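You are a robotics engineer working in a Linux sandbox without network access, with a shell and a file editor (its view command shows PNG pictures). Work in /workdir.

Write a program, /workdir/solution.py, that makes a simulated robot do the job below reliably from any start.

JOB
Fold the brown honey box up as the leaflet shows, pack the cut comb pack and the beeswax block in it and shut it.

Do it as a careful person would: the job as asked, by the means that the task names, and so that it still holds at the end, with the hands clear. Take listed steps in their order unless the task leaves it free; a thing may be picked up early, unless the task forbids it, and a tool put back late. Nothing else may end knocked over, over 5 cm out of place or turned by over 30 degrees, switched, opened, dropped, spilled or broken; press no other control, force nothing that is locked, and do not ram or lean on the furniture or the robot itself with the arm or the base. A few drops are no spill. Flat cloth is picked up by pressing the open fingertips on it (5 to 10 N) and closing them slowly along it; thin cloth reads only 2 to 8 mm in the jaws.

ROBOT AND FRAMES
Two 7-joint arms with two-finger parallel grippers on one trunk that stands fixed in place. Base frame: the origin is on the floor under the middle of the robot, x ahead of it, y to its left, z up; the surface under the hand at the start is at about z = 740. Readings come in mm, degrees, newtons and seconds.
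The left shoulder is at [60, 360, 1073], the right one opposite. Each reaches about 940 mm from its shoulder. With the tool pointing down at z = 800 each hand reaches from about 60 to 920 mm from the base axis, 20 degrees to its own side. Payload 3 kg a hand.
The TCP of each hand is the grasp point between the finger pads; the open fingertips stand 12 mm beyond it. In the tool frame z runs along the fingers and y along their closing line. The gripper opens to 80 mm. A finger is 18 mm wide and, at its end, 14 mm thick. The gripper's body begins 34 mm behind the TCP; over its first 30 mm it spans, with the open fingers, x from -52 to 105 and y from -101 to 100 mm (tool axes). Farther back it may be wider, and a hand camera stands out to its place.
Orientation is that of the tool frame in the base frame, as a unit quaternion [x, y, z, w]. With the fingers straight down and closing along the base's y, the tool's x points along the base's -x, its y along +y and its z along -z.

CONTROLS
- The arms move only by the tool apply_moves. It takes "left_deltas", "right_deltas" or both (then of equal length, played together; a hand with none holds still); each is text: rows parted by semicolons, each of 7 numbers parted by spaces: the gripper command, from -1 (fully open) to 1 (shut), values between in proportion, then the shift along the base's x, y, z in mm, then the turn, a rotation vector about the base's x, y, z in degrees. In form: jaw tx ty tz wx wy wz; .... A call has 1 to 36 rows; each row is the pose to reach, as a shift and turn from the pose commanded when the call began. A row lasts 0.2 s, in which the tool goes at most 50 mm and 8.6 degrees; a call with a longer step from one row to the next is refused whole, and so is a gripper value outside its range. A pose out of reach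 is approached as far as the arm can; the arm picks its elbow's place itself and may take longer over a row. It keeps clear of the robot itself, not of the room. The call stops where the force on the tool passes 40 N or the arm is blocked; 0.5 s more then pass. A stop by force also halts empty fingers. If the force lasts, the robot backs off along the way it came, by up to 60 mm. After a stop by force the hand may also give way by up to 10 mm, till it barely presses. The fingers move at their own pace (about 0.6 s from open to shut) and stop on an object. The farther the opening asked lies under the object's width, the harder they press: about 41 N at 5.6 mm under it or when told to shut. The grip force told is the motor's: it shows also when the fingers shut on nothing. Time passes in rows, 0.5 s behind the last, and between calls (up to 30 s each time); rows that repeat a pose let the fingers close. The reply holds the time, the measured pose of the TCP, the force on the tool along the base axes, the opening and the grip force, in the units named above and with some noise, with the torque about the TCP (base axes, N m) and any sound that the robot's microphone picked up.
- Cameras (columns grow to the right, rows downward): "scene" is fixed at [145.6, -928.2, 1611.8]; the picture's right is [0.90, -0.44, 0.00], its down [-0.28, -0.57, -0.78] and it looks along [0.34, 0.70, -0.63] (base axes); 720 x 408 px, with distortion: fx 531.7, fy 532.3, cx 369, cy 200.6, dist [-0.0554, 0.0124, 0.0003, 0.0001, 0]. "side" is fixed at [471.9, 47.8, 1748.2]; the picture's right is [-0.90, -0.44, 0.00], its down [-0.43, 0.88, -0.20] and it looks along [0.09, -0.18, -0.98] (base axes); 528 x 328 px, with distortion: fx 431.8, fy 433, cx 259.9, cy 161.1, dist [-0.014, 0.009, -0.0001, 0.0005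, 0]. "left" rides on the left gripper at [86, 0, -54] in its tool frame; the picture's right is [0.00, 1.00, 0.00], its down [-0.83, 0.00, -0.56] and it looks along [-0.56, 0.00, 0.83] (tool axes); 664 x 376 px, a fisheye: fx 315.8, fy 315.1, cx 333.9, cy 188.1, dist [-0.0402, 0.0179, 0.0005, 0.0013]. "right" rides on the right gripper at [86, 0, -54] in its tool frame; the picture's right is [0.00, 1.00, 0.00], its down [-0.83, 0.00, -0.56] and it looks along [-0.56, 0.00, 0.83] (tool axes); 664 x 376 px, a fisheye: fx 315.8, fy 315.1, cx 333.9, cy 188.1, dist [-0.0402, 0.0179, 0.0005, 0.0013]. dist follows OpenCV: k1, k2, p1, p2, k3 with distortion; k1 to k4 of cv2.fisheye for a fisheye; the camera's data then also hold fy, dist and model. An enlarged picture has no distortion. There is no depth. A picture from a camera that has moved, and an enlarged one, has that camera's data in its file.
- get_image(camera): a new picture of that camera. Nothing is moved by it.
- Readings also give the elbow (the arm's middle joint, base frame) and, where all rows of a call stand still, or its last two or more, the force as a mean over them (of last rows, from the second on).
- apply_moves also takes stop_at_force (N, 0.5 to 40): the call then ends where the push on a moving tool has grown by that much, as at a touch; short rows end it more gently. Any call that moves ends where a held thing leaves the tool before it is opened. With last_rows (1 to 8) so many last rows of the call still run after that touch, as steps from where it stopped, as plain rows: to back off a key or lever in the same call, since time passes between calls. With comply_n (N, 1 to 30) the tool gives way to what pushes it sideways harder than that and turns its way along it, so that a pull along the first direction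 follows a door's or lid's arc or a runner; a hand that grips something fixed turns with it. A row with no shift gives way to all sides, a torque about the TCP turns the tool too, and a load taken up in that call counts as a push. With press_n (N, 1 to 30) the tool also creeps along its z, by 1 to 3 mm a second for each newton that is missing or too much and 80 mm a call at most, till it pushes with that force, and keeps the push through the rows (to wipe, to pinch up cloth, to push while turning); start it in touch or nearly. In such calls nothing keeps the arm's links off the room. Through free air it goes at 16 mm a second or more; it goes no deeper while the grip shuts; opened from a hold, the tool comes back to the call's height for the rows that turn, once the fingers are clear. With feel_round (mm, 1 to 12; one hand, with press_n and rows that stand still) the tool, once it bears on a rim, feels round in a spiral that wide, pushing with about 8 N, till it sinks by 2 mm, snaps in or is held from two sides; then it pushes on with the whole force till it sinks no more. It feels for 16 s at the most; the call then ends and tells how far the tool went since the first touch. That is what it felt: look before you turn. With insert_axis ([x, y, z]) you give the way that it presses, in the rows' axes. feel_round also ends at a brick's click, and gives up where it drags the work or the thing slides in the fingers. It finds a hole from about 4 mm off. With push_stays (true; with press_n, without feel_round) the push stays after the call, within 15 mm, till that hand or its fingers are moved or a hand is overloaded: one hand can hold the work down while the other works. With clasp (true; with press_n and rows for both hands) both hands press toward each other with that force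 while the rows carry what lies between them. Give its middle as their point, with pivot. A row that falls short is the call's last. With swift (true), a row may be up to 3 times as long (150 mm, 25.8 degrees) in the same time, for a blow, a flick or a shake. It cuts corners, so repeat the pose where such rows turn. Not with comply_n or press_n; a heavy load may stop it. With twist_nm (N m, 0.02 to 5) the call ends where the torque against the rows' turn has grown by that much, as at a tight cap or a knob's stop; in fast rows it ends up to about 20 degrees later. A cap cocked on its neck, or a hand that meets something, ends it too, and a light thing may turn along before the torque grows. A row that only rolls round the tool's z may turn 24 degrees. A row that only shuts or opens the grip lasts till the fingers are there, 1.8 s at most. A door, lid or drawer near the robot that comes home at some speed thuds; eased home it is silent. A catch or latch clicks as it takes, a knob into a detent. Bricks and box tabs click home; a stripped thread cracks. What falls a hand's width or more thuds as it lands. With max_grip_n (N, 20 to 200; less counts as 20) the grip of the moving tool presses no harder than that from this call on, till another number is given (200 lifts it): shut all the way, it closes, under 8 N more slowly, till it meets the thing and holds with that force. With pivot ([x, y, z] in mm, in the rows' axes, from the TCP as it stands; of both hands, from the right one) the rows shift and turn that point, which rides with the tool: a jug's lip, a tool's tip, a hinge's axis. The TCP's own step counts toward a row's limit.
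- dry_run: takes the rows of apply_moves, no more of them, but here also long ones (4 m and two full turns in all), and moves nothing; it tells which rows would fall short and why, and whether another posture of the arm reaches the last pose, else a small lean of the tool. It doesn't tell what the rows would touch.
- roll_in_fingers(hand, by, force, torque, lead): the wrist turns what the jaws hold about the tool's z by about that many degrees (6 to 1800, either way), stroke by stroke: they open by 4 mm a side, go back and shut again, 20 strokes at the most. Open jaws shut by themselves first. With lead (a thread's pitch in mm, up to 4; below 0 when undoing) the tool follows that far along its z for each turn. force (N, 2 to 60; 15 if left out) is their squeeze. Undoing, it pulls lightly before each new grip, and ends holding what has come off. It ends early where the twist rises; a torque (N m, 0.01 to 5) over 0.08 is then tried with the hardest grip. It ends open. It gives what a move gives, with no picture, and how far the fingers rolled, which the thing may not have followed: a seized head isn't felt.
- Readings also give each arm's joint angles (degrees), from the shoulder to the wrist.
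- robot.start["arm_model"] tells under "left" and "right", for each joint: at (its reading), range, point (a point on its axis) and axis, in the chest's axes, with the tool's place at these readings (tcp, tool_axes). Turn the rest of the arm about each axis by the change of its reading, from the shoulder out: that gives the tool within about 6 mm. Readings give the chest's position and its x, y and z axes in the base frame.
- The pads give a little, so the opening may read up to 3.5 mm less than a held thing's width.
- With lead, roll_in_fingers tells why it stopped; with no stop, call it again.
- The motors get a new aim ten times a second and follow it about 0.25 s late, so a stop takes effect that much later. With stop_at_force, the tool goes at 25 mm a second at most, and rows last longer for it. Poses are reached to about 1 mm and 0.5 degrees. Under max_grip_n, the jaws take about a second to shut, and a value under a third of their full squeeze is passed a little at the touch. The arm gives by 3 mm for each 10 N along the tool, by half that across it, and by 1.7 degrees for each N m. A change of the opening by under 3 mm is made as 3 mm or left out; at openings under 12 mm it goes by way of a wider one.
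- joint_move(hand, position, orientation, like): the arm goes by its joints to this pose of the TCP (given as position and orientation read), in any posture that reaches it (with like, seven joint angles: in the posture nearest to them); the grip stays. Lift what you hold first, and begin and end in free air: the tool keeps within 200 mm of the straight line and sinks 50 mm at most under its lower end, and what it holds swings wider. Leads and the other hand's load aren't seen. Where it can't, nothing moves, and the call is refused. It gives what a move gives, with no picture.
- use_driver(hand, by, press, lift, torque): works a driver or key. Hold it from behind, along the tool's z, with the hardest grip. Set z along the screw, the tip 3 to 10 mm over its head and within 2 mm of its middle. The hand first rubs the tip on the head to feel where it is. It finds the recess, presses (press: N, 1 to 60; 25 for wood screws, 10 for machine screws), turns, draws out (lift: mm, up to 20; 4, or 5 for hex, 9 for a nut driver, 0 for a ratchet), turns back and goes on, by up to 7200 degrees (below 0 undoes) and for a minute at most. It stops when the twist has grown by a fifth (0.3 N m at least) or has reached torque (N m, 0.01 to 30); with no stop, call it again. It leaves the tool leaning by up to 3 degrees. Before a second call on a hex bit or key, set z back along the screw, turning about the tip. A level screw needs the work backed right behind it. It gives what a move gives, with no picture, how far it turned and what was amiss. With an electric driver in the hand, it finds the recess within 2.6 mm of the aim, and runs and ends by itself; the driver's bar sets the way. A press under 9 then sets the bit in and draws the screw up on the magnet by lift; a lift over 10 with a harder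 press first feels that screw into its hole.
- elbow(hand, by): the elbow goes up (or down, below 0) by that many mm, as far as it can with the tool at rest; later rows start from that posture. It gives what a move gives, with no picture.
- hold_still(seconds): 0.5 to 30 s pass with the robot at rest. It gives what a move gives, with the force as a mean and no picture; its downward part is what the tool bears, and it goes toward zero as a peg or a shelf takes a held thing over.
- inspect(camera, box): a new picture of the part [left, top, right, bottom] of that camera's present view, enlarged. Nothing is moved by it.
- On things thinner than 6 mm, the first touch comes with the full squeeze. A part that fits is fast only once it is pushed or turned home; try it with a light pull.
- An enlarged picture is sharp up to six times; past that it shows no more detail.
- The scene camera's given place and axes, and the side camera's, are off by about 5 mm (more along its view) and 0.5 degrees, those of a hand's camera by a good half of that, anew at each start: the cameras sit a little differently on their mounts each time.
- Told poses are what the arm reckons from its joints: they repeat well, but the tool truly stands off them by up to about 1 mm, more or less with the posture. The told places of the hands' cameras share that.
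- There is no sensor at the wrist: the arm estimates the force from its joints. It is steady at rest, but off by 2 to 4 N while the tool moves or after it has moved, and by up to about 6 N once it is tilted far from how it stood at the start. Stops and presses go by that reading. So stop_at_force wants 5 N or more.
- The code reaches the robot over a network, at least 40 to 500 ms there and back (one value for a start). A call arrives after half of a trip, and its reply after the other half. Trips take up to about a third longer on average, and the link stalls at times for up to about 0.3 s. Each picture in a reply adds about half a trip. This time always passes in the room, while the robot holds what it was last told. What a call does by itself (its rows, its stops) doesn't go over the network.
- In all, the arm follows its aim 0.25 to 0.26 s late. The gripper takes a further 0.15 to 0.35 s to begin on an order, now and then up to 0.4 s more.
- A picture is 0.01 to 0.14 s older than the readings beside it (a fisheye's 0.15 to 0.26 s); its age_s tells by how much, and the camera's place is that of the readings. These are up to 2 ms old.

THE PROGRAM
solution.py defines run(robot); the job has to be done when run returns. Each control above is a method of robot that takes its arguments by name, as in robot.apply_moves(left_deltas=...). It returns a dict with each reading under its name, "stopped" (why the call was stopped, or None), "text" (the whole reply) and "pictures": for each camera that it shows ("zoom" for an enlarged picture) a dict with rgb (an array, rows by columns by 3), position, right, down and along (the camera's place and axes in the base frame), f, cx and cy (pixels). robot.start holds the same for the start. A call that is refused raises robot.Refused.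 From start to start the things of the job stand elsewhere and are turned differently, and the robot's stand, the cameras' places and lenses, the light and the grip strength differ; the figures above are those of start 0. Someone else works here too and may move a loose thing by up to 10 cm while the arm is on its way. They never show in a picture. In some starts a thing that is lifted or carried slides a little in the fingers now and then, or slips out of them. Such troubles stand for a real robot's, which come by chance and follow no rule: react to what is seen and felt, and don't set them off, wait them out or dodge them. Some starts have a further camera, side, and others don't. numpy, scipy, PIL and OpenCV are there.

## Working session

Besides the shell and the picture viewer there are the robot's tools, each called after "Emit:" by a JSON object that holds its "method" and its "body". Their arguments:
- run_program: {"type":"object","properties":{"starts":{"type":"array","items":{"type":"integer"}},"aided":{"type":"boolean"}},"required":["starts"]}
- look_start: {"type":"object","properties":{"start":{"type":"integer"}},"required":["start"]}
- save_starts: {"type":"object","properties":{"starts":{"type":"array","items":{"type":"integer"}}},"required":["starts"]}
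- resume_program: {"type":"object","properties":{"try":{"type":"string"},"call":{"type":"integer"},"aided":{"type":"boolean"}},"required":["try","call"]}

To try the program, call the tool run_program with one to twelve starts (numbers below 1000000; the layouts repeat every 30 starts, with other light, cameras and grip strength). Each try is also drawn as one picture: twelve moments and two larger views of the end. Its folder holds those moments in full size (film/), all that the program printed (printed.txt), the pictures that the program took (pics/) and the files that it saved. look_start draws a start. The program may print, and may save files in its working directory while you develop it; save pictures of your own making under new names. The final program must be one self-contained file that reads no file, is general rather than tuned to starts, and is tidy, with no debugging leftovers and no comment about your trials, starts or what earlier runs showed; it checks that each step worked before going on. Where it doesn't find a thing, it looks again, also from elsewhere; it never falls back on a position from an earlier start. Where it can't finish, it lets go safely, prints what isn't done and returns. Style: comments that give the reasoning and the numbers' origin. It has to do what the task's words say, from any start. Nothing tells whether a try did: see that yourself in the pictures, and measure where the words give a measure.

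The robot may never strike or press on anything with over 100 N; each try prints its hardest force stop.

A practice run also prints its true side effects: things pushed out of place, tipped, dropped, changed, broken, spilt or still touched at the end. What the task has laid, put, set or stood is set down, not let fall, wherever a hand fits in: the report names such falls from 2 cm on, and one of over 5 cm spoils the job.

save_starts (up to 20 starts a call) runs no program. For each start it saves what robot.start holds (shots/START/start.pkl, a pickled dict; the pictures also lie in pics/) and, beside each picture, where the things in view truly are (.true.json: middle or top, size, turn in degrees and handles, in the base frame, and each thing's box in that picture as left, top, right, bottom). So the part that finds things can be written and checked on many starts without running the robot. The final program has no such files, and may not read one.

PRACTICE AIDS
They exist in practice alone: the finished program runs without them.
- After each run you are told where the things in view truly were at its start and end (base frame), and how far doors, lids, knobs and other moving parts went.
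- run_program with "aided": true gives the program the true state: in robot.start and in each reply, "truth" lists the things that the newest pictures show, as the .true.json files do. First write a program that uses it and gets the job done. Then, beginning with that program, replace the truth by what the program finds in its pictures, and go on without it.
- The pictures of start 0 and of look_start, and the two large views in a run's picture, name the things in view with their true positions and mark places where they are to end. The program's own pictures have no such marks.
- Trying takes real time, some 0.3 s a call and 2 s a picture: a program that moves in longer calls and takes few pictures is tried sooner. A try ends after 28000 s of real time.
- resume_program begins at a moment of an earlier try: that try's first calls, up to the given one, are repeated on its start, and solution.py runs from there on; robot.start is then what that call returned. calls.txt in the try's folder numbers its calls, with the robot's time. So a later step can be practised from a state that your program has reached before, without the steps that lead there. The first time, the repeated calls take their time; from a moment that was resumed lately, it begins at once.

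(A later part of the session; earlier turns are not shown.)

Emit:
{"method": "run_program", "body": {"starts": [5,13,16,0,24,8,6,10], "aided": true}}

```text
start 5: the program ran to its end; ended at 961 s after 429 calls; force stops 0; side effects: none; picture: runs/048_start5/film.png
truly, at the start (base frame, mm): brown honey box middle [481.0, -61.0, 741.0], turned -90.0 degrees; cut comb pack middle [527.0, 220.0, 750.0], turned -14.0 degrees; brown honey box inside top [483.0, -61.0, 743.0], turned -90.0 degrees; beeswax block middle [529.0, -324.0, 748.0], turned 92.0 degrees; brown honey box left lid wing middle [645.0, 28.0, 741.0], turned to 0.0 degrees (shut 90.0, open 0.0); brown honey box left back ear middle [563.0, 38.0, 741.0], turned to 0.0 degrees (shut 90.0, open 0.0); brown honey box left side middle [481.0, 37.0, 741.0], turned to 0.0 degrees (shut 90.0, open 0.0); brown honey box right back ear middle [565.0, -158.0, 741.0], turned to 0.0 degrees (shut 90.0, open 0.0); brown honey box lid middle [643.0, -60.0, 741.0], turned to -0.0 degrees (shut 90.0, open 0.0); brown honey box back wall middle [565.0, -60.0, 741.0], turned to -0.0 degrees (shut 90.0, open 0.0); brown honey box right side middle [482.0, -159.0, 741.0], turned to 0.0 degrees (shut 90.0, open 0.0); brown honey box lid flap middle [716.0, -59.0, 741.0], turned to 0.0 degrees (shut 90.0, open 0.0); brown honey box right lid wing middle [646.0, -148.0, 741.0], turned to 0.0 degrees (shut 90.0, open 0.0); leaflet middle [885.0, -42.0, 873.0], turned -87.0 degrees; brown honey box left front ear middle [395.0, 36.0, 741.0], turned to -0.0 degrees (shut 90.0, open 0.0); brown honey box right front ear middle [397.0, -160.0, 741.0], turned to -0.0 degrees (shut 90.0, open 0.0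)
truly, at the end (base frame, mm): brown honey box middle [491.0, -56.0, 741.0], turned 5.0 degrees; cut comb pack middle [453.0, -54.0, 753.0], turned -85.0 degrees; brown honey box inside top [490.0, -54.0, 743.0], turned 5.0 degrees; beeswax block middle [511.0, -47.0, 751.0], turned 95.0 degrees; brown honey box wall top middle [495.0, -114.0, 785.0], turned to 81.4 degrees (shut 90.0, open 0.0); brown honey box left front ear middle [446.0, -118.0, 763.0], turned to 89.5 degrees (shut 90.0, open 0.0); brown honey box front wall middle [496.0, -118.0, 763.0], turned to 89.4 degrees (shut 90.0, open 0.0); brown honey box inner wall middle [495.0, -111.0, 764.0], turned to 97.5 degrees (shut 90.0, open 0.0); brown honey box lid flap middle [495.0, -106.0, 768.0], turned to 86.6 degrees (shut 90.0, open 0.0); brown honey box right front ear middle [545.0, -110.0, 763.0], turned to 89.5 degrees (shut 90.0, open 0.0); brown honey box left side middle [414.0, -62.0, 763.0], turned to 89.5 degrees (shut 90.0, open 0.0); brown honey box left lid wing middle [419.0, -57.0, 769.0], turned to 93.6 degrees (shut 90.0, open 0.0); brown honey box lid middle [490.0, -49.0, 785.0], turned to 92.8 degrees (shut 90.0, open 0.0); brown honey box right lid wing middle [562.0, -46.0, 769.0], turned to 90.2 degrees (shut 90.0, open 0.0); brown honey box right side middle [567.0, -50.0, 763.0], turned to 89.5 degrees (shut 90.0, open 0.0); brown honey box left back ear middle [434.0, -2.0, 763.0], turned to 89.3 degrees (shut 90.0, open 0.0)
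truly, parts that move: brown honey box left lid wing turns from 90 (shut) to 0 (open) degrees: 0 at the start, 0 to 161 on the way, 93.6 at the end; brown honey box left back ear turns from 90 (shut) to 0 (open) degrees: 0 at the start, -29.3 to 138.1 on the way, 89.3 at the end; brown honey box left side turns from 90 (shut) to 0 (open) degrees: 0 at the start, 0 to 148.8 on the way, 89.5 at the end; brown honey box right back ear turns from 90 (shut) to 0 (open) degrees: 0 at the start, -28.9 to 138.7 on the way, 89.3 at the end; brown honey box lid turns from 90 (shut) to 0 (open) degrees: -0 at the start, -0.1 to 92.9 on the way, 92.8 at the end; brown honey box back wall turns from 90 (shut) to 0 (open) degrees: -0 at the start, -0.4 to 90.6 on the way, 87 at the end; brown honey box right side turns from 90 (shut) to 0 (open) degrees: 0 at the start, 0 to 148.8 on the way, 89.5 at the end; brown honey box lid flap turns from 90 (shut) to 0 (open) degrees: 0 at the start, 0 to 127.3 on the way, 86.6 at the end
The box is folded, packed and shut.

start 13: the program ran to its end; ended at 1169 s after 495 calls; force stops 2, the hardest at 43 N; side effects: none; picture: runs/048_start13/film.png
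truly, at the start (base frame, mm): brown honey box middle [464.0, 21.0, 741.0], turned -169.0 degrees; cut comb pack middle [510.0, 227.0, 750.0], turned 134.0 degrees; brown honey box inside top [465.0, 19.0, 743.0], turned -169.0 degrees; beeswax block middle [393.0, -244.0, 748.0], turned -38.0 degrees; brown honey box lid flap middle [509.0, -209.0, 741.0], turned to 0.0 degrees (shut 90.0, open 0.0); brown honey box left front ear middle [544.0, 124.0, 741.0], turned to -0.0 degrees (shut 90.0, open 0.0); brown honey box lid middle [495.0, -137.0, 741.0], turned to -0.0 degrees (shut 90.0, open 0.0); brown honey box left lid wing middle [582.0, -123.0, 741.0], turned to 0.0 degrees (shut 90.0, open 0.0); leaflet middle [778.0, -125.0, 873.0], turned -104.0 degrees; brown honey box inner wall middle [439.0, 151.0, 741.0], turned to 0.0 degrees (shut 90.0, open 0.0); brown honey box right lid wing middle [410.0, -157.0, 741.0], turned to 0.0 degrees (shut 90.0, open 0.0); brown honey box wall top middle [444.0, 127.0, 741.0], turned to -0.0 degrees (shut 90.0, open 0.0); brown honey box left side middle [561.0, 40.0, 741.0], turned to 0.0 degrees (shut 90.0, open 0.0); brown honey box front wall middle [449.0, 103.0, 741.0], turned to -0.0 degrees (shut 90.0, open 0.0); brown honey box back wall middle [480.0, -61.0, 741.0], turned to -0.0 degrees (shut 90.0, open 0.0); brown honey box left back ear middle [576.0, -41.0, 741.0], turned to 0.0 degrees (shut 90.0, open 0.0)
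truly, at the end (base frame, mm): brown honey box middle [513.0, -285.0, 741.0], turned 1.0 degrees; cut comb pack middle [471.0, -289.0, 753.0], turned 90.0 degrees; brown honey box inside top [513.0, -283.0, 743.0], turned 1.0 degrees; beeswax block middle [536.0, -289.0, 751.0], turned -96.0 degrees; brown honey box wall top middle [514.0, -343.0, 785.0], turned to 83.5 degrees (shut 90.0, open 0.0); brown honey box left lid wing middle [441.0, -180.0, 821.0], turned to 93.6 degrees (shut 90.0, open 0.0); brown honey box lid flap middle [511.0, -154.0, 881.0], turned to 45.7 degrees (shut 90.0, open 0.0); brown honey box left side middle [436.0, -286.0, 763.0], turned to 89.4 degrees (shut 90.0, open 0.0); brown honey box left front ear middle [464.0, -344.0, 763.0], turned to 89.5 degrees (shut 90.0, open 0.0); brown honey box inner wall middle [514.0, -339.0, 764.0], turned to 95.5 degrees (shut 90.0, open 0.0); brown honey box front wall middle [514.0, -346.0, 763.0], turned to 89.3 degrees (shut 90.0, open 0.0); brown honey box left back ear middle [460.0, -224.0, 763.0], turned to 81.7 degrees (shut 90.0, open 0.0); brown honey box lid middle [511.0, -165.0, 813.0], turned to 46.3 degrees (shut 90.0, open 0.0); brown honey box right front ear middle [564.0, -342.0, 764.0], turned to 89.5 degrees (shut 90.0, open 0.0); brown honey box right lid wing middle [583.0, -178.0, 820.0], turned to 92.8 degrees (shut 90.0, open 0.0); brown honey box back wall middle [512.0, -203.0, 750.0], turned to 24.4 degrees (shut 90.0, open 0.0)
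truly, parts that move: brown honey box lid flap turns from 90 (shut) to 0 (open) degrees: 0 at the start, 0 to 127.3 on the way, 45.7 at the end; brown honey box left front ear turns from 90 (shut) to 0 (open) degrees: -0 at the start, -33.5 to 152.4 on the way, 89.5 at the end; brown honey box lid turns from 90 (shut) to 0 (open) degrees: -0 at the start, -0.2 to 83 on the way, 46.3 at the end; brown honey box left lid wing turns from 90 (shut) to 0 (open) degrees: 0 at the start, 0 to 160.2 on the way, 93.6 at the end; brown honey box inner wall turns from 90 (shut) to 0 (open) degrees: 0 at the start, -0.3 to 119.4 on the way, 95.5 at the end; brown honey box right lid wing turns from 90 (shut) to 0 (open) degrees: 0 at the start, 0 to 159.5 on the way, 92.8 at the end; brown honey box wall top turns from 90 (shut) to 0 (open) degrees: -0 at the start, -0.6 to 84 on the way, 83.5 at the end; brown honey box left side turns from 90 (shut) to 0 (open) degrees: 0 at the start, 0 to 150.1 on the way, 89.4 at the end
lifting the right side: stopped in row 22 (right hand): the force on the tool passed its limit at 40 N (the readings are from after the stop); the commanded pose is now the measured one
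shutting the lid: stopped in row 6 (left hand): the force on the tool passed its limit at 43 N (the readings are from after the stop); the commanded pose is now the measured one
Stopped: no success with shutting the lid. Not done: shut the lid.

start 16: the program ran to its end; ended at 1133 s after 504 calls; force stops 2, the hardest at 41 N; side effects: none; picture: runs/048_start16/film.png
truly, at the start (base frame, mm): brown honey box middle [535.0, 7.0, 741.0], turned 106.0 degrees; cut comb pack middle [579.0, 220.0, 750.0], turned -32.0 degrees; brown honey box inside top [533.0, 7.0, 743.0], turned 106.0 degrees; beeswax block middle [522.0, -169.0, 748.0], turned 171.0 degrees; brown honey box left side middle [561.0, -87.0, 741.0], turned to -0.0 degrees (shut 90.0, open 0.0); brown honey box left front ear middle [644.0, -64.0, 741.0], turned to -0.0 degrees (shut 90.0, open 0.0); brown honey box left back ear middle [482.0, -109.0, 741.0], turned to 0.0 degrees (shut 90.0, open 0.0); brown honey box front wall middle [615.0, 29.0, 741.0], turned to -0.0 degrees (shut 90.0, open 0.0); brown honey box left lid wing middle [401.0, -121.0, 741.0], turned to 0.0 degrees (shut 90.0, open 0.0); brown honey box wall top middle [639.0, 36.0, 741.0], turned to -0.0 degrees (shut 90.0, open 0.0); brown honey box back wall middle [455.0, -15.0, 741.0], turned to -0.0 degrees (shut 90.0, open 0.0); brown honey box inner wall middle [663.0, 43.0, 741.0], turned to 0.0 degrees (shut 90.0, open 0.0); brown honey box right side middle [509.0, 102.0, 741.0], turned to 0.0 degrees (shut 90.0, open 0.0); brown honey box right front ear middle [591.0, 124.0, 741.0], turned to -0.0 degrees (shut 90.0, open 0.0); brown honey box lid middle [380.0, -36.0, 741.0],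 turned to -0.0 degrees (shut 90.0, open 0.0); brown honey box right back ear middle [429.0, 79.0, 741.0], turned to 0.0 degrees (shut 90.0, open 0.0)
truly, at the end (base frame, mm): brown honey box middle [538.0, -70.0, 741.0], turned -3.0 degrees; cut comb pack middle [501.0, -65.0, 753.0], turned -93.0 degrees; brown honey box inside top [538.0, -68.0, 743.0], turned -3.0 degrees; beeswax block middle [559.0, -69.0, 751.0], turned -94.0 degrees; brown honey box wall top middle [534.0, -128.0, 785.0], turned to 81.0 degrees (shut 90.0, open 0.0); brown honey box left front ear middle [485.0, -125.0, 763.0], turned to 89.5 degrees (shut 90.0, open 0.0); brown honey box front wall middle [534.0, -131.0, 763.0], turned to 89.4 degrees (shut 90.0, open 0.0); brown honey box inner wall middle [535.0, -124.0, 764.0], turned to 97.9 degrees (shut 90.0, open 0.0); brown honey box right front ear middle [584.0, -130.0, 763.0], turned to 89.6 degrees (shut 90.0, open 0.0); brown honey box left side middle [461.0, -65.0, 763.0], turned to 88.9 degrees (shut 90.0, open 0.0); brown honey box lid flap middle [541.0, -13.0, 901.0], turned to -16.0 degrees (shut 90.0, open 0.0); brown honey box left lid wing middle [470.0, -10.0, 828.0], turned to 94.3 degrees (shut 90.0, open 0.0); brown honey box lid middle [541.0, 3.0, 830.0], turned to 54.4 degrees (shut 90.0, open 0.0); brown honey box right side middle [614.0, -74.0, 763.0], turned to 90.1 degrees (shut 90.0, open 0.0); brown honey box left back ear middle [488.0, -7.0, 763.0], turned to 86.0 degrees (shut 90.0, open 0.0); brown honey box right lid wing middle [613.0, -17.0, 828.0], turned to 86.3 degrees (shut 90.0, open 0.0)
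truly, parts that move: brown honey box left side turns from 90 (shut) to 0 (open) degrees: -0 at the start, -0 to 148.5 on the way, 88.9 at the end; brown honey box left front ear turns from 90 (shut) to 0 (open) degrees: -0 at the start, -27.8 to 152.1 on the way, 89.5 at the end; brown honey box left back ear turns from 90 (shut) to 0 (open) degrees: 0 at the start, -28.1 to 142.9 on the way, 86 at the end; brown honey box front wall turns from 90 (shut) to 0 (open) degrees: -0 at the start, -0.1 to 99.5 on the way, 89.4 at the end; brown honey box left lid wing turns from 90 (shut) to 0 (open) degrees: 0 at the start, 0 to 164.2 on the way, 94.3 at the end; brown honey box wall top turns from 90 (shut) to 0 (open) degrees: -0 at the start, -0.5 to 81.9 on the way, 81 at the end; brown honey box back wall turns from 90 (shut) to 0 (open) degrees: -0 at the start, -1.7 to 90.6 on the way, 52 at the end; brown honey box inner wall turns from 90 (shut) to 0 (open) degrees: 0 at the start, -0.1 to 120.4 on the way, 97.9 at the end
lifting the left side: stopped in row 4 (right hand): the force on the tool passed its limit at 40 N (the readings are from after the stop); the commanded pose is now the measured one
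shutting the lid: the box is not to be seen
shutting the lid: stopped in row 10 (left hand): the force on the tool passed its limit at 41 N (the readings are from after the stop); the commanded pose is now the measured one
Stopped: no success with shutting the lid. Not done: shut the lid.

start 0: the program ran to its end; ended at 1129 s after 459 calls; force stops 5, the hardest at 40 N; side effects: none; picture: runs/048_start0/film.png
truly, at the start (base frame, mm): brown honey box middle [515.0, -39.0, 741.0], turned -77.0 degrees; cut comb pack middle [624.0, 174.0, 750.0], turned 3.0 degrees; brown honey box inside top [516.0, -38.0, 743.0], turned -77.0 degrees; beeswax block middle [462.0, -265.0, 748.0], turned 157.0 degrees; brown honey box left side middle [493.0, 57.0, 741.0], turned to 0.0 degrees (shut 90.0, open 0.0); brown honey box left back ear middle [574.0, 75.0, 741.0], turned to 0.0 degrees (shut 90.0, open 0.0); brown honey box right side middle [536.0, -135.0, 741.0], turned to 0.0 degrees (shut 90.0, open 0.0); brown honey box right front ear middle [453.0, -153.0, 741.0], turned to -0.0 degrees (shut 90.0, open 0.0); brown honey box left front ear middle [410.0, 38.0, 741.0], turned to -0.0 degrees (shut 90.0, open 0.0); brown honey box right back ear middle [617.0, -116.0, 741.0], turned to 0.0 degrees (shut 90.0, open 0.0); brown honey box left lid wing middle [655.0, 83.0, 741.0], turned to 0.0 degrees (shut 90.0, open 0.0); brown honey box back wall middle [596.0, -20.0, 741.0], turned to -0.0 degrees (shut 90.0, open 0.0); brown honey box front wall middle [433.0, -57.0, 741.0], turned to -0.0 degrees (shut 90.0, open 0.0); brown honey box wall top middle [409.0, -63.0, 741.0], turned to -0.0 degrees (shut 90.0, open 0.0); brown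 honey box right lid wing middle [694.0, -88.0, 741.0], turned to 0.0 degrees (shut 90.0, open 0.0); brown honey box inner wall middle [385.0, -68.0, 741.0], turned to -0.0 degrees (shut 90.0, open 0.0)
truly, at the end (base frame, mm): brown honey box middle [534.0, -84.0, 741.0], turned 16.0 degrees; cut comb pack middle [494.0, -88.0, 753.0], turned -74.0 degrees; brown honey box inside top [533.0, -82.0, 743.0], turned 16.0 degrees; beeswax block middle [552.0, -77.0, 751.0], turned -75.0 degrees; brown honey box left front ear middle [502.0, -154.0, 763.0], turned to 89.5 degrees (shut 90.0, open 0.0); brown honey box wall top middle [550.0, -140.0, 785.0], turned to 81.4 degrees (shut 90.0, open 0.0); brown honey box front wall middle [550.0, -143.0, 763.0], turned to 89.4 degrees (shut 90.0, open 0.0); brown honey box left side middle [460.0, -105.0, 763.0], turned to 89.7 degrees (shut 90.0, open 0.0); brown honey box inner wall middle [549.0, -137.0, 764.0], turned to 97.5 degrees (shut 90.0, open 0.0); brown honey box left lid wing middle [464.0, -98.0, 766.0], turned to 94.2 degrees (shut 90.0, open 0.0); brown honey box lid flap middle [547.0, -132.0, 763.0], turned to 84.4 degrees (shut 90.0, open 0.0); brown honey box lid middle [532.0, -77.0, 782.0], turned to 95.2 degrees (shut 90.0, open 0.0); brown honey box right front ear middle [597.0, -127.0, 763.0], turned to 89.5 degrees (shut 90.0, open 0.0); brown honey box left back ear middle [467.0, -42.0, 763.0], turned to 89.3 degrees (shut 90.0, open 0.0); brown honey box back wall middle [517.0, -24.0, 763.0], turned to 87.2 degrees (shut 90.0, open 0.0); brown honey box right lid wing middle [601.0, -59.0, 766.0], turned to 90.1 degrees (shut 90.0, open 0.0)
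truly, parts that move: brown honey box left side turns from 90 (shut) to 0 (open) degrees: 0 at the start, 0 to 147.6 on the way, 89.7 at the end; brown honey box left back ear turns from 90 (shut) to 0 (open) degrees: 0 at the start, -26.7 to 140.9 on the way, 89.3 at the end; brown honey box right side turns from 90 (shut) to 0 (open) degrees: 0 at the start, 0 to 147.8 on the way, 89.7 at the end; brown honey box right front ear turns from 90 (shut) to 0 (open) degrees: -0 at the start, -26.5 to 152.4 on the way, 89.5 at the end; brown honey box left front ear turns from 90 (shut) to 0 (open) degrees: -0 at the start, -26.2 to 152.7 on the way, 89.5 at the end; brown honey box right back ear turns from 90 (shut) to 0 (open) degrees: 0 at the start, -26.9 to 137.5 on the way, 89.3 at the end; brown honey box left lid wing turns from 90 (shut) to 0 (open) degrees: 0 at the start, 0 to 161.5 on the way, 94.2 at the end; brown honey box back wall turns from 90 (shut) to 0 (open) degrees: -0 at the start, -1.2 to 90.6 on the way, 87.2 at the end
lifting the left side: stopped in row 4 (right hand): the force on the tool passed its limit at 40 N (the readings are from after the stop); the commanded pose is now the measured one
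folding the left side: stopped in row 2 (left hand): the force on the tool passed its limit at 40 N (the readings are from after the stop); the commanded pose is now the measured one
folding the back ears: stopped in row 22 (right hand): the force on the tool passed its limit at 40 N (the readings are from after the stop); the commanded pose is now the measured one
folding the back ears: left hand out of reach, approached as far as the arm can: row 4 (row 4: joint 1 at its end (1 is at the shoulder); short by 24.0 mm and 2.0 degrees)
folding the right wing: stopped in row 16 (left hand): the force on the tool passed its limit at 40 N (the readings are from after the stop); the commanded pose is now the measured one
folding the right wing: stopped in row 5 (left hand): the force on the tool passed its limit at 40 N (the readings are from after the stop); the commanded pose is now the measured one
The box is folded, packed and shut.

start 24: the program ran to its end; ended at 519 s after 239 calls; force stops 0; side effects: none; picture: runs/048_start24/film.png
truly, at the start (base frame, mm): brown honey box middle [473.0, 143.0, 741.0], turned 107.0 degrees; cut comb pack middle [476.0, 308.0, 750.0], turned 28.0 degrees; brown honey box inside top [471.0, 143.0, 743.0], turned 107.0 degrees; beeswax block middle [470.0, -103.0, 748.0], turned 88.0 degrees; brown honey box right side middle [444.0, 237.0, 741.0], turned to 0.0 degrees (shut 90.0, open 0.0); brown honey box right front ear middle [526.0, 262.0, 741.0], turned to -0.0 degrees (shut 90.0, open 0.0); brown honey box right back ear middle [365.0, 212.0, 741.0], turned to 0.0 degrees (shut 90.0, open 0.0); brown honey box left back ear middle [423.0, 25.0, 741.0], turned to 0.0 degrees (shut 90.0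, open 0.0); brown honey box left side middle [502.0, 49.0, 741.0], turned to -0.0 degrees (shut 90.0, open 0.0); brown honey box front wall middle [552.0, 168.0, 741.0], turned to -0.0 degrees (shut 90.0, open 0.0); brown honey box wall top middle [576.0, 175.0, 741.0], turned to -0.0 degrees (shut 90.0, open 0.0); brown honey box left lid wing middle [342.0, 11.0, 741.0], turned to 0.0 degrees (shut 90.0, open 0.0); brown honey box right lid wing middle [290.0, 179.0, 741.0], turned to 0.0 degrees (shut 90.0, open 0.0); brown honey box left front ear middle [583.0, 75.0, 741.0], turned to -0.0 degrees (shut 90.0, open 0.0); brown honey box back wall middle [393.0, 119.0, 741.0], turned to -0.0 degrees (shut 90.0, open 0.0); brown honey box inner wall middle [600.0, 182.0, 741.0], turned to 0.0 degrees (shut 90.0, open 0.0)
truly, at the end (base frame, mm): brown honey box middle [497.0, -40.0, 742.0], turned 1.0 degrees; cut comb pack middle [405.0, -400.0, 750.0], turned 89.0 degrees; brown honey box inside top [497.0, -39.0, 743.0], turned 1.0 degrees; beeswax block middle [535.0, -398.0, 748.0], turned 89.0 degrees; brown honey box lid flap middle [491.0, 194.0, 742.0], turned to 0.1 degrees (shut 90.0, open 0.0); brown honey box inner wall middle [500.0, -171.0, 751.0], turned to 25.6 degrees (shut 90.0, open 0.0); brown honey box left front ear middle [413.0, -127.0, 761.0], turned to -12.5 degrees (shut 90.0, open 0.0); brown honey box wall top middle [500.0, -148.0, 741.0], turned to -0.1 degrees (shut 90.0, open 0.0); brown honey box left lid wing middle [405.0, 121.0, 742.0], turned to 0.3 degrees (shut 90.0, open 0.0); brown honey box front wall middle [499.0, -124.0, 742.0], turned to 0.0 degrees (shut 90.0, open 0.0); brown honey box lid middle [493.0, 121.0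, 741.0], turned to 0.1 degrees (shut 90.0, open 0.0); brown honey box right front ear middle [563.0, -119.0, 765.0], turned to 35.9 degrees (shut 90.0, open 0.0); brown honey box right lid wing middle [580.0, 126.0, 742.0], turned to 0.3 degrees (shut 90.0, open 0.0); brown honey box left side middle [416.0, -42.0, 763.0], turned to 79.1 degrees (shut 90.0, open 0.0); brown honey box left back ear middle [438.0, 20.0, 767.0], turned to 82.3 degrees (shut 90.0, open 0.0); brown honey box back wall middle [495.0, 43.0, 742.0], turned to -0.1 degrees (shut 90.0, open 0.0)
truly, parts that move: brown honey box right side turns from 90 (shut) to 0 (open) degrees: 0 at the start, 0 to 148 on the way, 81.3 at the end; brown honey box right front ear turns from 90 (shut) to 0 (open) degrees: -0 at the start, -27 to 68.4 on the way, 35.9 at the end; brown honey box right back ear turns from 90 (shut) to 0 (open) degrees: 0 at the start, -27.4 to 143.7 on the way, 82.3 at the end; brown honey box left back ear turns from 90 (shut) to 0 (open) degrees: 0 at the start, -31.5 to 143.7 on the way, 82.3 at the end; brown honey box left side turns from 90 (shut) to 0 (open) degrees: -0 at the start, -0 to 149.4 on the way, 79.1 at the end; brown honey box front wall turns from 90 (shut) to 0 (open) degrees: -0 at the start, -0.1 to 0.3 on the way, 0 at the end; brown honey box wall top turns from 90 (shut) to 0 (open) degrees: -0 at the start, -0.5 to 10.5 on the way, -0.1 at the end; brown honey box left lid wing turns from 90 (shut) to 0 (open) degrees: 0 at the start, 0 to 0.3 on the way, 0.3 at the end
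folding the front ears: right hand out of reach, approached as far as the arm can: row 17 (row 17: the arm would meet the other arm; short by 4.0 mm and 0.0 degrees)
folding the front ears: right hand out of reach, approached as far as the arm can: row 9 (row 9: the arm would meet the other arm; short by 3.0 mm and 0.0 degrees)
folding the front ears: right hand out of reach, approached as far as the arm can: row 8 (row 8: the arm would meet the other arm; short by 3.0 mm and 0.0 degrees)
Stopped: no success with folding the front ears. Not done: fold the ears in, roll and lock the front wall, crease the wings and the flap, raise the back wall, pack the goods, shut the lid.

start 8: the program ran to its end; ended at 690 s after 322 calls; force stops 5, the hardest at 44 N; side effects: none; picture: runs/048_start8/film.png
truly, at the start (base frame, mm): brown honey box middle [639.0, 39.0, 741.0], turned 140.0 degrees; cut comb pack middle [649.0, 354.0, 750.0], turned -29.0 degrees; brown honey box inside top [638.0, 38.0, 743.0], turned 140.0 degrees; beeswax block middle [573.0, -238.0, 748.0], turned 68.0 degrees; brown honey box right side middle [564.0, 103.0, 741.0], turned to 0.0 degrees (shut 90.0, open 0.0); brown honey box right front ear middle [620.0, 168.0, 741.0], turned to -0.0 degrees (shut 90.0, open 0.0); brown honey box right back ear middle [511.0, 39.0, 741.0], turned to 0.0 degrees (shut 90.0, open 0.0); brown honey box right lid wing middle [467.0, -29.0, 741.0], turned to 0.0 degrees (shut 90.0, open 0.0); brown honey box front wall middle [693.0, 103.0, 741.0], turned to -0.0 degrees (shut 90.0, open 0.0); brown honey box wall top middle [709.0, 122.0, 741.0], turned to -0.0 degrees (shut 90.0, open 0.0); brown honey box back wall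 middle [586.0, -24.0, 741.0], turned to -0.0 degrees (shut 90.0, open 0.0); brown honey box inner wall middle [725.0, 141.0, 741.0], turned to 0.0 degrees (shut 90.0, open 0.0); brown honey box left lid wing middle [601.0, -143.0, 741.0], turned to 0.0 degrees (shut 90.0, open 0.0); brown honey box lid middle [536.0, -84.0, 741.0], turned to -0.0 degrees (shut 90.0, open 0.0); brown honey box left back ear middle [661.0, -87.0, 741.0], turned to 0.0 degrees (shut 90.0, open 0.0); brown honey box lid flap middle [488.0, -140.0, 741.0], turned to 0.0 degrees (shut 90.0, open 0.0)
truly, at the end (base frame, mm): brown honey box middle [586.0, -12.0, 742.0], turned 3.0 degrees; cut comb pack middle [470.0, -402.0, 750.0], turned -90.0 degrees; brown honey box inside top [586.0, -10.0, 743.0], turned 3.0 degrees; beeswax block middle [600.0, -398.0, 748.0], turned 92.0 degrees; brown honey box lid flap middle [575.0, 223.0, 742.0], turned to 0.3 degrees (shut 90.0, open 0.0); brown honey box left lid wing middle [490.0, 148.0, 742.0], turned to 0.3 degrees (shut 90.0, open 0.0); brown honey box lid middle [578.0, 149.0, 741.0], turned to 0.1 degrees (shut 90.0, open 0.0); brown honey box wall top middle [590.0, -96.0, 781.0], turned to 42.8 degrees (shut 90.0, open 0.0); brown honey box left front ear middle [538.0, -73.0, 764.0], turned to 89.2 degrees (shut 90.0, open 0.0); brown honey box inner wall middle [589.0, -76.0, 793.0], turned to 56.7 degrees (shut 90.0, open 0.0); brown honey box left back ear middle [529.0, 49.0, 764.0], turned to 77.4 degrees (shut 90.0, open 0.0); brown honey box front wall middle [589.0, -85.0, 760.0], turned to 57.5 degrees (shut 90.0, open 0.0); brown honey box right lid wing middle [666.0, 156.0, 742.0], turned to 1.4 degrees (shut 90.0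, open 0.0); brown honey box back wall middle [582.0, 71.0, 742.0], turned to -0.2 degrees (shut 90.0, open 0.0); brown honey box left side middle [508.0, -15.0, 763.0], turned to 87.1 degrees (shut 90.0, open 0.0); brown honey box right front ear middle [640.0, -68.0, 765.0], turned to 89.2 degrees (shut 90.0, open 0.0)
truly, parts that move: brown honey box right side turns from 90 (shut) to 0 (open) degrees: 0 at the start, 0 to 146.9 on the way, 85.7 at the end; brown honey box right front ear turns from 90 (shut) to 0 (open) degrees: -0 at the start, -23.8 to 152.9 on the way, 89.2 at the end; brown honey box right back ear turns from 90 (shut) to 0 (open) degrees: 0 at the start, -24.2 to 137.6 on the way, 77.2 at the end; brown honey box right lid wing turns from 90 (shut) to 0 (open) degrees: 0 at the start, 0 to 3.6 on the way, 1.4 at the end; brown honey box front wall turns from 90 (shut) to 0 (open) degrees: -0 at the start, -0.1 to 99.7 on the way, 57.5 at the end; brown honey box wall top turns from 90 (shut) to 0 (open) degrees: -0 at the start, -0.6 to 79.1 on the way, 42.8 at the end; brown honey box back wall turns from 90 (shut) to 0 (open) degrees: -0 at the start, -1.7 to 0.8 on the way, -0.2 at the end; brown honey box inner wall turns from 90 (shut) to 0 (open) degrees: 0 at the start, -0.1 to 119 on the way, 56.7 at the end
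lifting the left side: stopped in row 9 (right hand): the force on the tool passed its limit at 40 N (the readings are from after the stop); the commanded pose is now the measured one
lifting the left side: stopped in row 21 (right hand): the force on the tool passed its limit at 40 N (the readings are from after the stop); the commanded pose is now the measured one
locking the front wall: stopped in row 3 (right hand): the force on the tool passed its limit at 44 N (the readings are from after the stop); the commanded pose is now the measured one
locking the front wall: stopped in row 2 (right hand): the force on the tool passed its limit at 41 N (the readings are from after the stop); the commanded pose is now the measured one
locking the front wall: stopped in row 3 (right hand): the force on the tool passed its limit at 44 N (the readings are from after the stop); the commanded pose is now the measured one
Stopped: no success with locking the front wall. Not done: roll and lock the front wall, crease the wings and the flap, raise the back wall, pack the goods, shut the lid.

start 6: the program ran to its end; ended at 393 s after 179 calls; force stops 0; side effects: none; picture: runs/048_start6/film.png
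truly, at the start (base frame, mm): brown honey box middle [562.0, 153.0, 741.0], turned 74.0 degrees; cut comb pack middle [342.0, 330.0, 750.0], turned -36.0 degrees; brown honey box inside top [560.0, 154.0, 743.0], turned 74.0 degrees; beeswax block middle [426.0, -185.0, 748.0], turned -56.0 degrees; brown honey box left side middle [536.0, 59.0, 741.0], turned to 0.0 degrees (shut 90.0, open 0.0); brown honey box left back ear middle [456.0, 81.0, 741.0], turned to 0.0 degrees (shut 90.0, open 0.0); brown honey box right lid wing middle [428.0, 282.0, 741.0], turned to 0.0 degrees (shut 90.0, open 0.0); brown honey box left front ear middle [618.0, 36.0, 741.0], turned to -0.0 degrees (shut 90.0, open 0.0); brown honey box left lid wing middle [381.0, 113.0, 741.0], turned to 0.0 degrees (shut 90.0, open 0.0); brown honey box right back ear middle [509.0, 270.0, 741.0], turned to 0.0 degrees (shut 90.0, open 0.0); brown honey box lid flap middle [336.0, 217.0, 741.0], turned to 0.0 degrees (shut 90.0, open 0.0); brown honey box lid middle [407.0, 197.0, 741.0], turned to -0.0 degrees (shut 90.0, open 0.0); brown honey box back wall middle [482.0, 176.0, 741.0], turned to -0.0 degrees (shut 90.0, open 0.0); brown honey box front wall middle [642.0, 131.0, 741.0], turned to -0.0 degrees (shut 90.0, open 0.0); brown honey box wall top middle [666.0, 124.0, 741.0], turned to -0.0 degrees (shut 90.0, open 0.0); brown honey box right side middle [589.0, 248.0, 741.0], turned to 0.0 degrees (shut 90.0, open 0.0)
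truly, at the end (base frame, mm): brown honey box middle [454.0, -46.0, 741.0], turned 0.0 degrees; cut comb pack middle [405.0, -402.0, 750.0], turned -90.0 degrees; brown honey box inside top [454.0, -45.0, 743.0], turned 0.0 degrees; beeswax block middle [535.0, -400.0, 748.0], turned -91.0 degrees; brown honey box lid flap middle [454.0, 188.0, 742.0], turned to 0.1 degrees (shut 90.0, open 0.0); brown honey box inner wall middle [455.0, -179.0, 742.0], turned to 0.0 degrees (shut 90.0, open 0.0); brown honey box wall top middle [455.0, -155.0, 742.0], turned to 0.0 degrees (shut 90.0, open 0.0); brown honey box left front ear middle [370.0, -131.0, 763.0], turned to -14.4 degrees (shut 90.0, open 0.0); brown honey box front wall middle [455.0, -130.0, 742.0], turned to 0.2 degrees (shut 90.0, open 0.0); brown honey box right front ear middle [545.0, -132.0, 758.0], turned to 0.1 degrees (shut 90.0, open 0.0); brown honey box lid middle [454.0, 115.0, 742.0], turned to -0.1 degrees (shut 90.0, open 0.0); brown honey box left lid wing middle [366.0, 117.0, 742.0], turned to 0.2 degrees (shut 90.0, open 0.0); brown honey box right lid wing middle [542.0, 118.0, 742.0], turned to 0.4 degrees (shut 90.0, open 0.0); brown honey box left side middle [377.0, -47.0, 763.0], turned to 86.7 degrees (shut 90.0, open 0.0); brown honey box left back ear middle [370.0, 35.0, 762.0], turned to -14.7 degrees (shut 90.0, open 0.0); brown honey box back wall middle [454.0, 37.0, 742.0], turned to 0.0 degrees (shut 90.0, open 0.0)
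truly, parts that move: brown honey box left side turns from 90 (shut) to 0 (open) degrees: 0 at the start, 0 to 150.3 on the way, 86.7 at the end; brown honey box left back ear turns from 90 (shut) to 0 (open) degrees: 0 at the start, -35 to 0.1 on the way, -14.7 at the end; brown honey box right lid wing turns from 90 (shut) to 0 (open) degrees: 0 at the start, 0 to 0.4 on the way, 0.4 at the end; brown honey box left front ear turns from 90 (shut) to 0 (open) degrees: -0 at the start, -34.4 to -0 on the way, -14.4 at the end; brown honey box left lid wing turns from 90 (shut) to 0 (open) degrees: 0 at the start, 0 to 0.2 on the way, 0.2 at the end; brown honey box right back ear turns from 90 (shut) to 0 (open) degrees: 0 at the start, 0 to 0.9 on the way, 0.9 at the end; brown honey box lid flap turns from 90 (shut) to 0 (open) degrees: 0 at the start, 0 to 0.1 on the way, 0.1 at the end; brown honey box lid turns from 90 (shut) to 0 (open) degrees: -0 at the start, -0.1 to 0.1 on the way, -0.1 at the end
folding the right side: left hand out of reach, approached as far as the arm can: row 7 (row 7: the arm would meet the other arm; short by 32.0 mm and 0.0 degrees)
folding the right side: left hand out of reach, approached as far as the arm can: row 7 (row 7: the arm would meet the other arm; short by 30.0 mm and 0.0 degrees)
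folding the right side: left hand out of reach, approached as far as the arm can: row 7 (row 7: the arm would meet the other arm; short by 32.0 mm and 0.0 degrees)
Stopped: no success with folding the right side. Not done: fold the sides up, fold the ears in, roll and lock the front wall, crease the wings and the flap, raise the back wall, pack the goods, shut the lid.

start 10: the program ran to its end; ended at 1001 s after 526 calls; force stops 4, the hardest at 40 N; side effects: none; picture: runs/048_start10/film.png
truly, at the start (base frame, mm): brown honey box middle [540.0, 204.0, 741.0], turned 62.0 degrees; cut comb pack middle [707.0, 337.0, 750.0], turned -136.0 degrees; brown honey box inside top [538.0, 205.0, 743.0], turned 62.0 degrees; beeswax block middle [474.0, -95.0, 748.0], turned -139.0 degrees; brown honey box right lid wing middle [437.0, 359.0, 741.0], turned to 0.0 degrees (shut 90.0, open 0.0); brown honey box lid middle [398.0, 281.0, 741.0], turned to -0.0 degrees (shut 90.0, open 0.0); brown honey box lid flap middle [333.0, 315.0, 741.0], turned to -0.0 degrees (shut 90.0, open 0.0); brown honey box right back ear middle [513.0, 330.0, 741.0], turned to 0.0 degrees (shut 90.0, open 0.0); brown honey box back wall middle [466.0, 244.0, 741.0], turned to -0.0 degrees (shut 90.0, open 0.0); brown honey box left lid wing middle [354.0, 205.0, 741.0], turned to 0.0 degrees (shut 90.0, open 0.0); brown honey box left back ear middle [420.0, 157.0, 741.0], turned to 0.0 degrees (shut 90.0, open 0.0); brown honey box right side middle [586.0, 291.0, 741.0], turned to -0.0 degrees (shut 90.0, open 0.0); brown honey box left side middle [493.0, 118.0, 741.0], turned to 0.0 degrees (shut 90.0, open 0.0); brown honey box left front ear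 middle [568.0, 78.0, 741.0], turned to -0.0 degrees (shut 90.0, open 0.0); brown honey box right front ear middle [661.0, 250.0, 741.0], turned to -0.0 degrees (shut 90.0, open 0.0); brown honey box front wall middle [613.0, 165.0, 741.0], turned to -0.0 degrees (shut 90.0, open 0.0)
truly, at the end (base frame, mm): brown honey box middle [482.0, -54.0, 741.0], turned -4.0 degrees; cut comb pack middle [470.0, -402.0, 750.0], turned -91.0 degrees; brown honey box inside top [483.0, -52.0, 743.0], turned -4.0 degrees; beeswax block middle [601.0, -402.0, 748.0], turned -90.0 degrees; brown honey box lid flap middle [496.0, 129.0, 864.0], turned to -16.3 degrees (shut 90.0, open 0.0); brown honey box wall top middle [478.0, -112.0, 785.0], turned to 81.4 degrees (shut 90.0, open 0.0); brown honey box left lid wing middle [420.0, 73.0, 825.0], turned to 91.4 degrees (shut 90.0, open 0.0); brown honey box left front ear middle [428.0, -108.0, 764.0], turned to 89.5 degrees (shut 90.0, open 0.0); brown honey box front wall middle [478.0, -115.0, 763.0], turned to 89.4 degrees (shut 90.0, open 0.0); brown honey box lid middle [492.0, 77.0, 812.0], turned to 7.7 degrees (shut 90.0, open 0.0); brown honey box inner wall middle [478.0, -108.0, 764.0], turned to 97.5 degrees (shut 90.0, open 0.0); brown honey box right front ear middle [528.0, -116.0, 764.0], turned to 89.5 degrees (shut 90.0, open 0.0); brown honey box right lid wing middle [564.0, 62.0, 825.0], turned to 86.7 degrees (shut 90.0, open 0.0); brown honey box left side middle [406.0, -48.0, 763.0], turned to 88.7 degrees (shut 90.0, open 0.0); brown honey box right side middle [559.0, -59.0, 763.0], turned to 88.7 degrees (shut 90.0, open 0.0); brown honey box back wall middle [488.0, 24.0, 756.0], turned to 40.9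 degrees (shut 90.0, open 0.0)
truly, parts that move: brown honey box right lid wing turns from 90 (shut) to 0 (open) degrees: 0 at the start, 0 to 148.7 on the way, 86.7 at the end; brown honey box lid turns from 90 (shut) to 0 (open) degrees: -0 at the start, -0.2 to 21.1 on the way, 7.7 at the end; brown honey box lid flap turns from 90 (shut) to 0 (open) degrees: -0 at the start, -75.6 to 118.1 on the way, -16.3 at the end; brown honey box right back ear turns from 90 (shut) to 0 (open) degrees: 0 at the start, -25.7 to 142.5 on the way, 84.3 at the end; brown honey box back wall turns from 90 (shut) to 0 (open) degrees: -0 at the start, -0.7 to 90.6 on the way, 40.9 at the end; brown honey box left lid wing turns from 90 (shut) to 0 (open) degrees: 0 at the start, 0 to 155.7 on the way, 91.4 at the end; brown honey box left back ear turns from 90 (shut) to 0 (open) degrees: 0 at the start, -28.7 to 140.4 on the way, 84.3 at the end; brown honey box right side turns from 90 (shut) to 0 (open) degrees: -0 at the start, -0 to 147.4 on the way, 88.7 at the end
lifting the right side: stopped in row 1 (right hand): the force on the tool passed its limit at 40 N (the readings are from after the stop); the commanded pose is now the measured one
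lifting the right side: stopped in row 1 (right hand): the force on the tool passed its limit at 40 N (the readings are from after the stop); the commanded pose is now the measured one
lifting the right side: stopped in row 1 (right hand): the force on the tool passed its limit at 40 N (the readings are from after the stop); the commanded pose is now the measured one
folding the right side: no success with lifting the right side
folding the flap: stopped in row 1 (left hand): the force on the tool passed its limit at 40 N (the readings are from after the stop); the commanded pose is now the measured one
packing the comb pack: no grip on the comb pack
packing the comb pack: no grip on the comb pack
packing the comb pack: no grip on the comb pack
packing the comb pack: no grip on the comb pack
Stopped: no success with packing the comb pack. Not done: pack the goods, shut the lid.
```

```bash
cd /workdir; for d in runs/048_*; do echo "== $d"; cat $d/printed.txt | cut -c1-260; done
```

```text
== runs/048_start0
lifting the left side: stopped in row 4 (right hand): the force on the tool passed its limit at 40 N (the readings are from after the stop); the commanded pose is now the measured one
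folding the left side: stopped in row 2 (left hand): the force on the tool passed its limit at 40 N (the readings are from after the stop); the commanded pose is now the measured one
folding the back ears: stopped in row 22 (right hand): the force on the tool passed its limit at 40 N (the readings are from after the stop); the commanded pose is now the measured one
folding the back ears: left hand out of reach, approached as far as the arm can: row 4 (row 4: joint 1 at its end (1 is at the shoulder); short by 24.0 mm and 2.0 degrees)
folding the right wing: stopped in row 16 (left hand): the force on the tool passed its limit at 40 N (the readings are from after the stop); the commanded pose is now the measured one
folding the right wing: stopped in row 5 (left hand): the force on the tool passed its limit at 40 N (the readings are from after the stop); the commanded pose is now the measured one
The box is folded, packed and shut.
== runs/048_start10
lifting the right side: stopped in row 1 (right hand): the force on the tool passed its limit at 40 N (the readings are from after the stop); the commanded pose is now the measured one
lifting the right side: stopped in row 1 (right hand): the force on the tool passed its limit at 40 N (the readings are from after the stop); the commanded pose is now the measured one
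lifting the right side: stopped in row 1 (right hand): the force on the tool passed its limit at 40 N (the readings are from after the stop); the commanded pose is now the measured one
folding the right side: no success with lifting the right side
folding the flap: stopped in row 1 (left hand): the force on the tool passed its limit at 40 N (the readings are from after the stop); the commanded pose is now the measured one
packing the comb pack: no grip on the comb pack
packing the comb pack: no grip on the comb pack
packing the comb pack: no grip on the comb pack
packing the comb pack: no grip on the comb pack
Stopped: no success with packing the comb pack. Not done: pack the goods, shut the lid.
== runs/048_start13
lifting the right side: stopped in row 22 (right hand): the force on the tool passed its limit at 40 N (the readings are from after the stop); the commanded pose is now the measured one
shutting the lid: stopped in row 6 (left hand): the force on the tool passed its limit at 43 N (the readings are from after the stop); the commanded pose is now the measured one
Stopped: no success with shutting the lid. Not done: shut the lid.
== runs/048_start16
lifting the left side: stopped in row 4 (right hand): the force on the tool passed its limit at 40 N (the readings are from after the stop); the commanded pose is now the measured one
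shutting the lid: the box is not to be seen
shutting the lid: stopped in row 10 (left hand): the force on the tool passed its limit at 41 N (the readings are from after the stop); the commanded pose is now the measured one
Stopped: no success with shutting the lid. Not done: shut the lid.
== runs/048_start24
folding the front ears: right hand out of reach, approached as far as the arm can: row 17 (row 17: the arm would meet the other arm; short by 4.0 mm and 0.0 degrees)
folding the front ears: right hand out of reach, approached as far as the arm can: row 9 (row 9: the arm would meet the other arm; short by 3.0 mm and 0.0 degrees)
folding the front ears: right hand out of reach, approached as far as the arm can: row 8 (row 8: the arm would meet the other arm; short by 3.0 mm and 0.0 degrees)
Stopped: no success with folding the front ears. Not done: fold the ears in, roll and lock the front wall, crease the wings and the flap, raise the back wall, pack the goods, shut the lid.
== runs/048_start5
The box is folded, packed and shut.
== runs/048_start6
folding the right side: left hand out of reach, approached as far as the arm can: row 7 (row 7: the arm would meet the other arm; short by 32.0 mm and 0.0 degrees)
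folding the right side: left hand out of reach, approached as far as the arm can: row 7 (row 7: the arm would meet the other arm; short by 30.0 mm and 0.0 degrees)
folding the right side: left hand out of reach, approached as far as the arm can: row 7 (row 7: the arm would meet the other arm; short by 32.0 mm and 0.0 degrees)
Stopped: no success with folding the right side. Not done: fold the sides up, fold the ears in, roll and lock the front wall, crease the wings and the flap, raise the back wall, pack the goods, shut the lid.
== runs/048_start8
lifting the left side: stopped in row 9 (right hand): the force on the tool passed its limit at 40 N (the readings are from after the stop); the commanded pose is now the measured one
lifting the left side: stopped in row 21 (right hand): the force on the tool passed its limit at 40 N (the readings are from after the stop); the commanded pose is now the measured one
locking the front wall: stopped in row 3 (right hand): the force on the tool passed its limit at 44 N (the readings are from after the stop); the commanded pose is now the measured one
locking the front wall: stopped in row 2 (right hand): the force on the tool passed its limit at 41 N (the readings are from after the stop); the commanded pose is now the measured one
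locking the front wall: stopped in row 3 (right hand): the force on the tool passed its limit at 44 N (the readings are from after the stop); the commanded pose is now the measured one
Stopped: no success with locking the front wall. Not done: roll and lock the front wall, crease the wings and the flap, raise the back wall, pack the goods, shut the lid.
```

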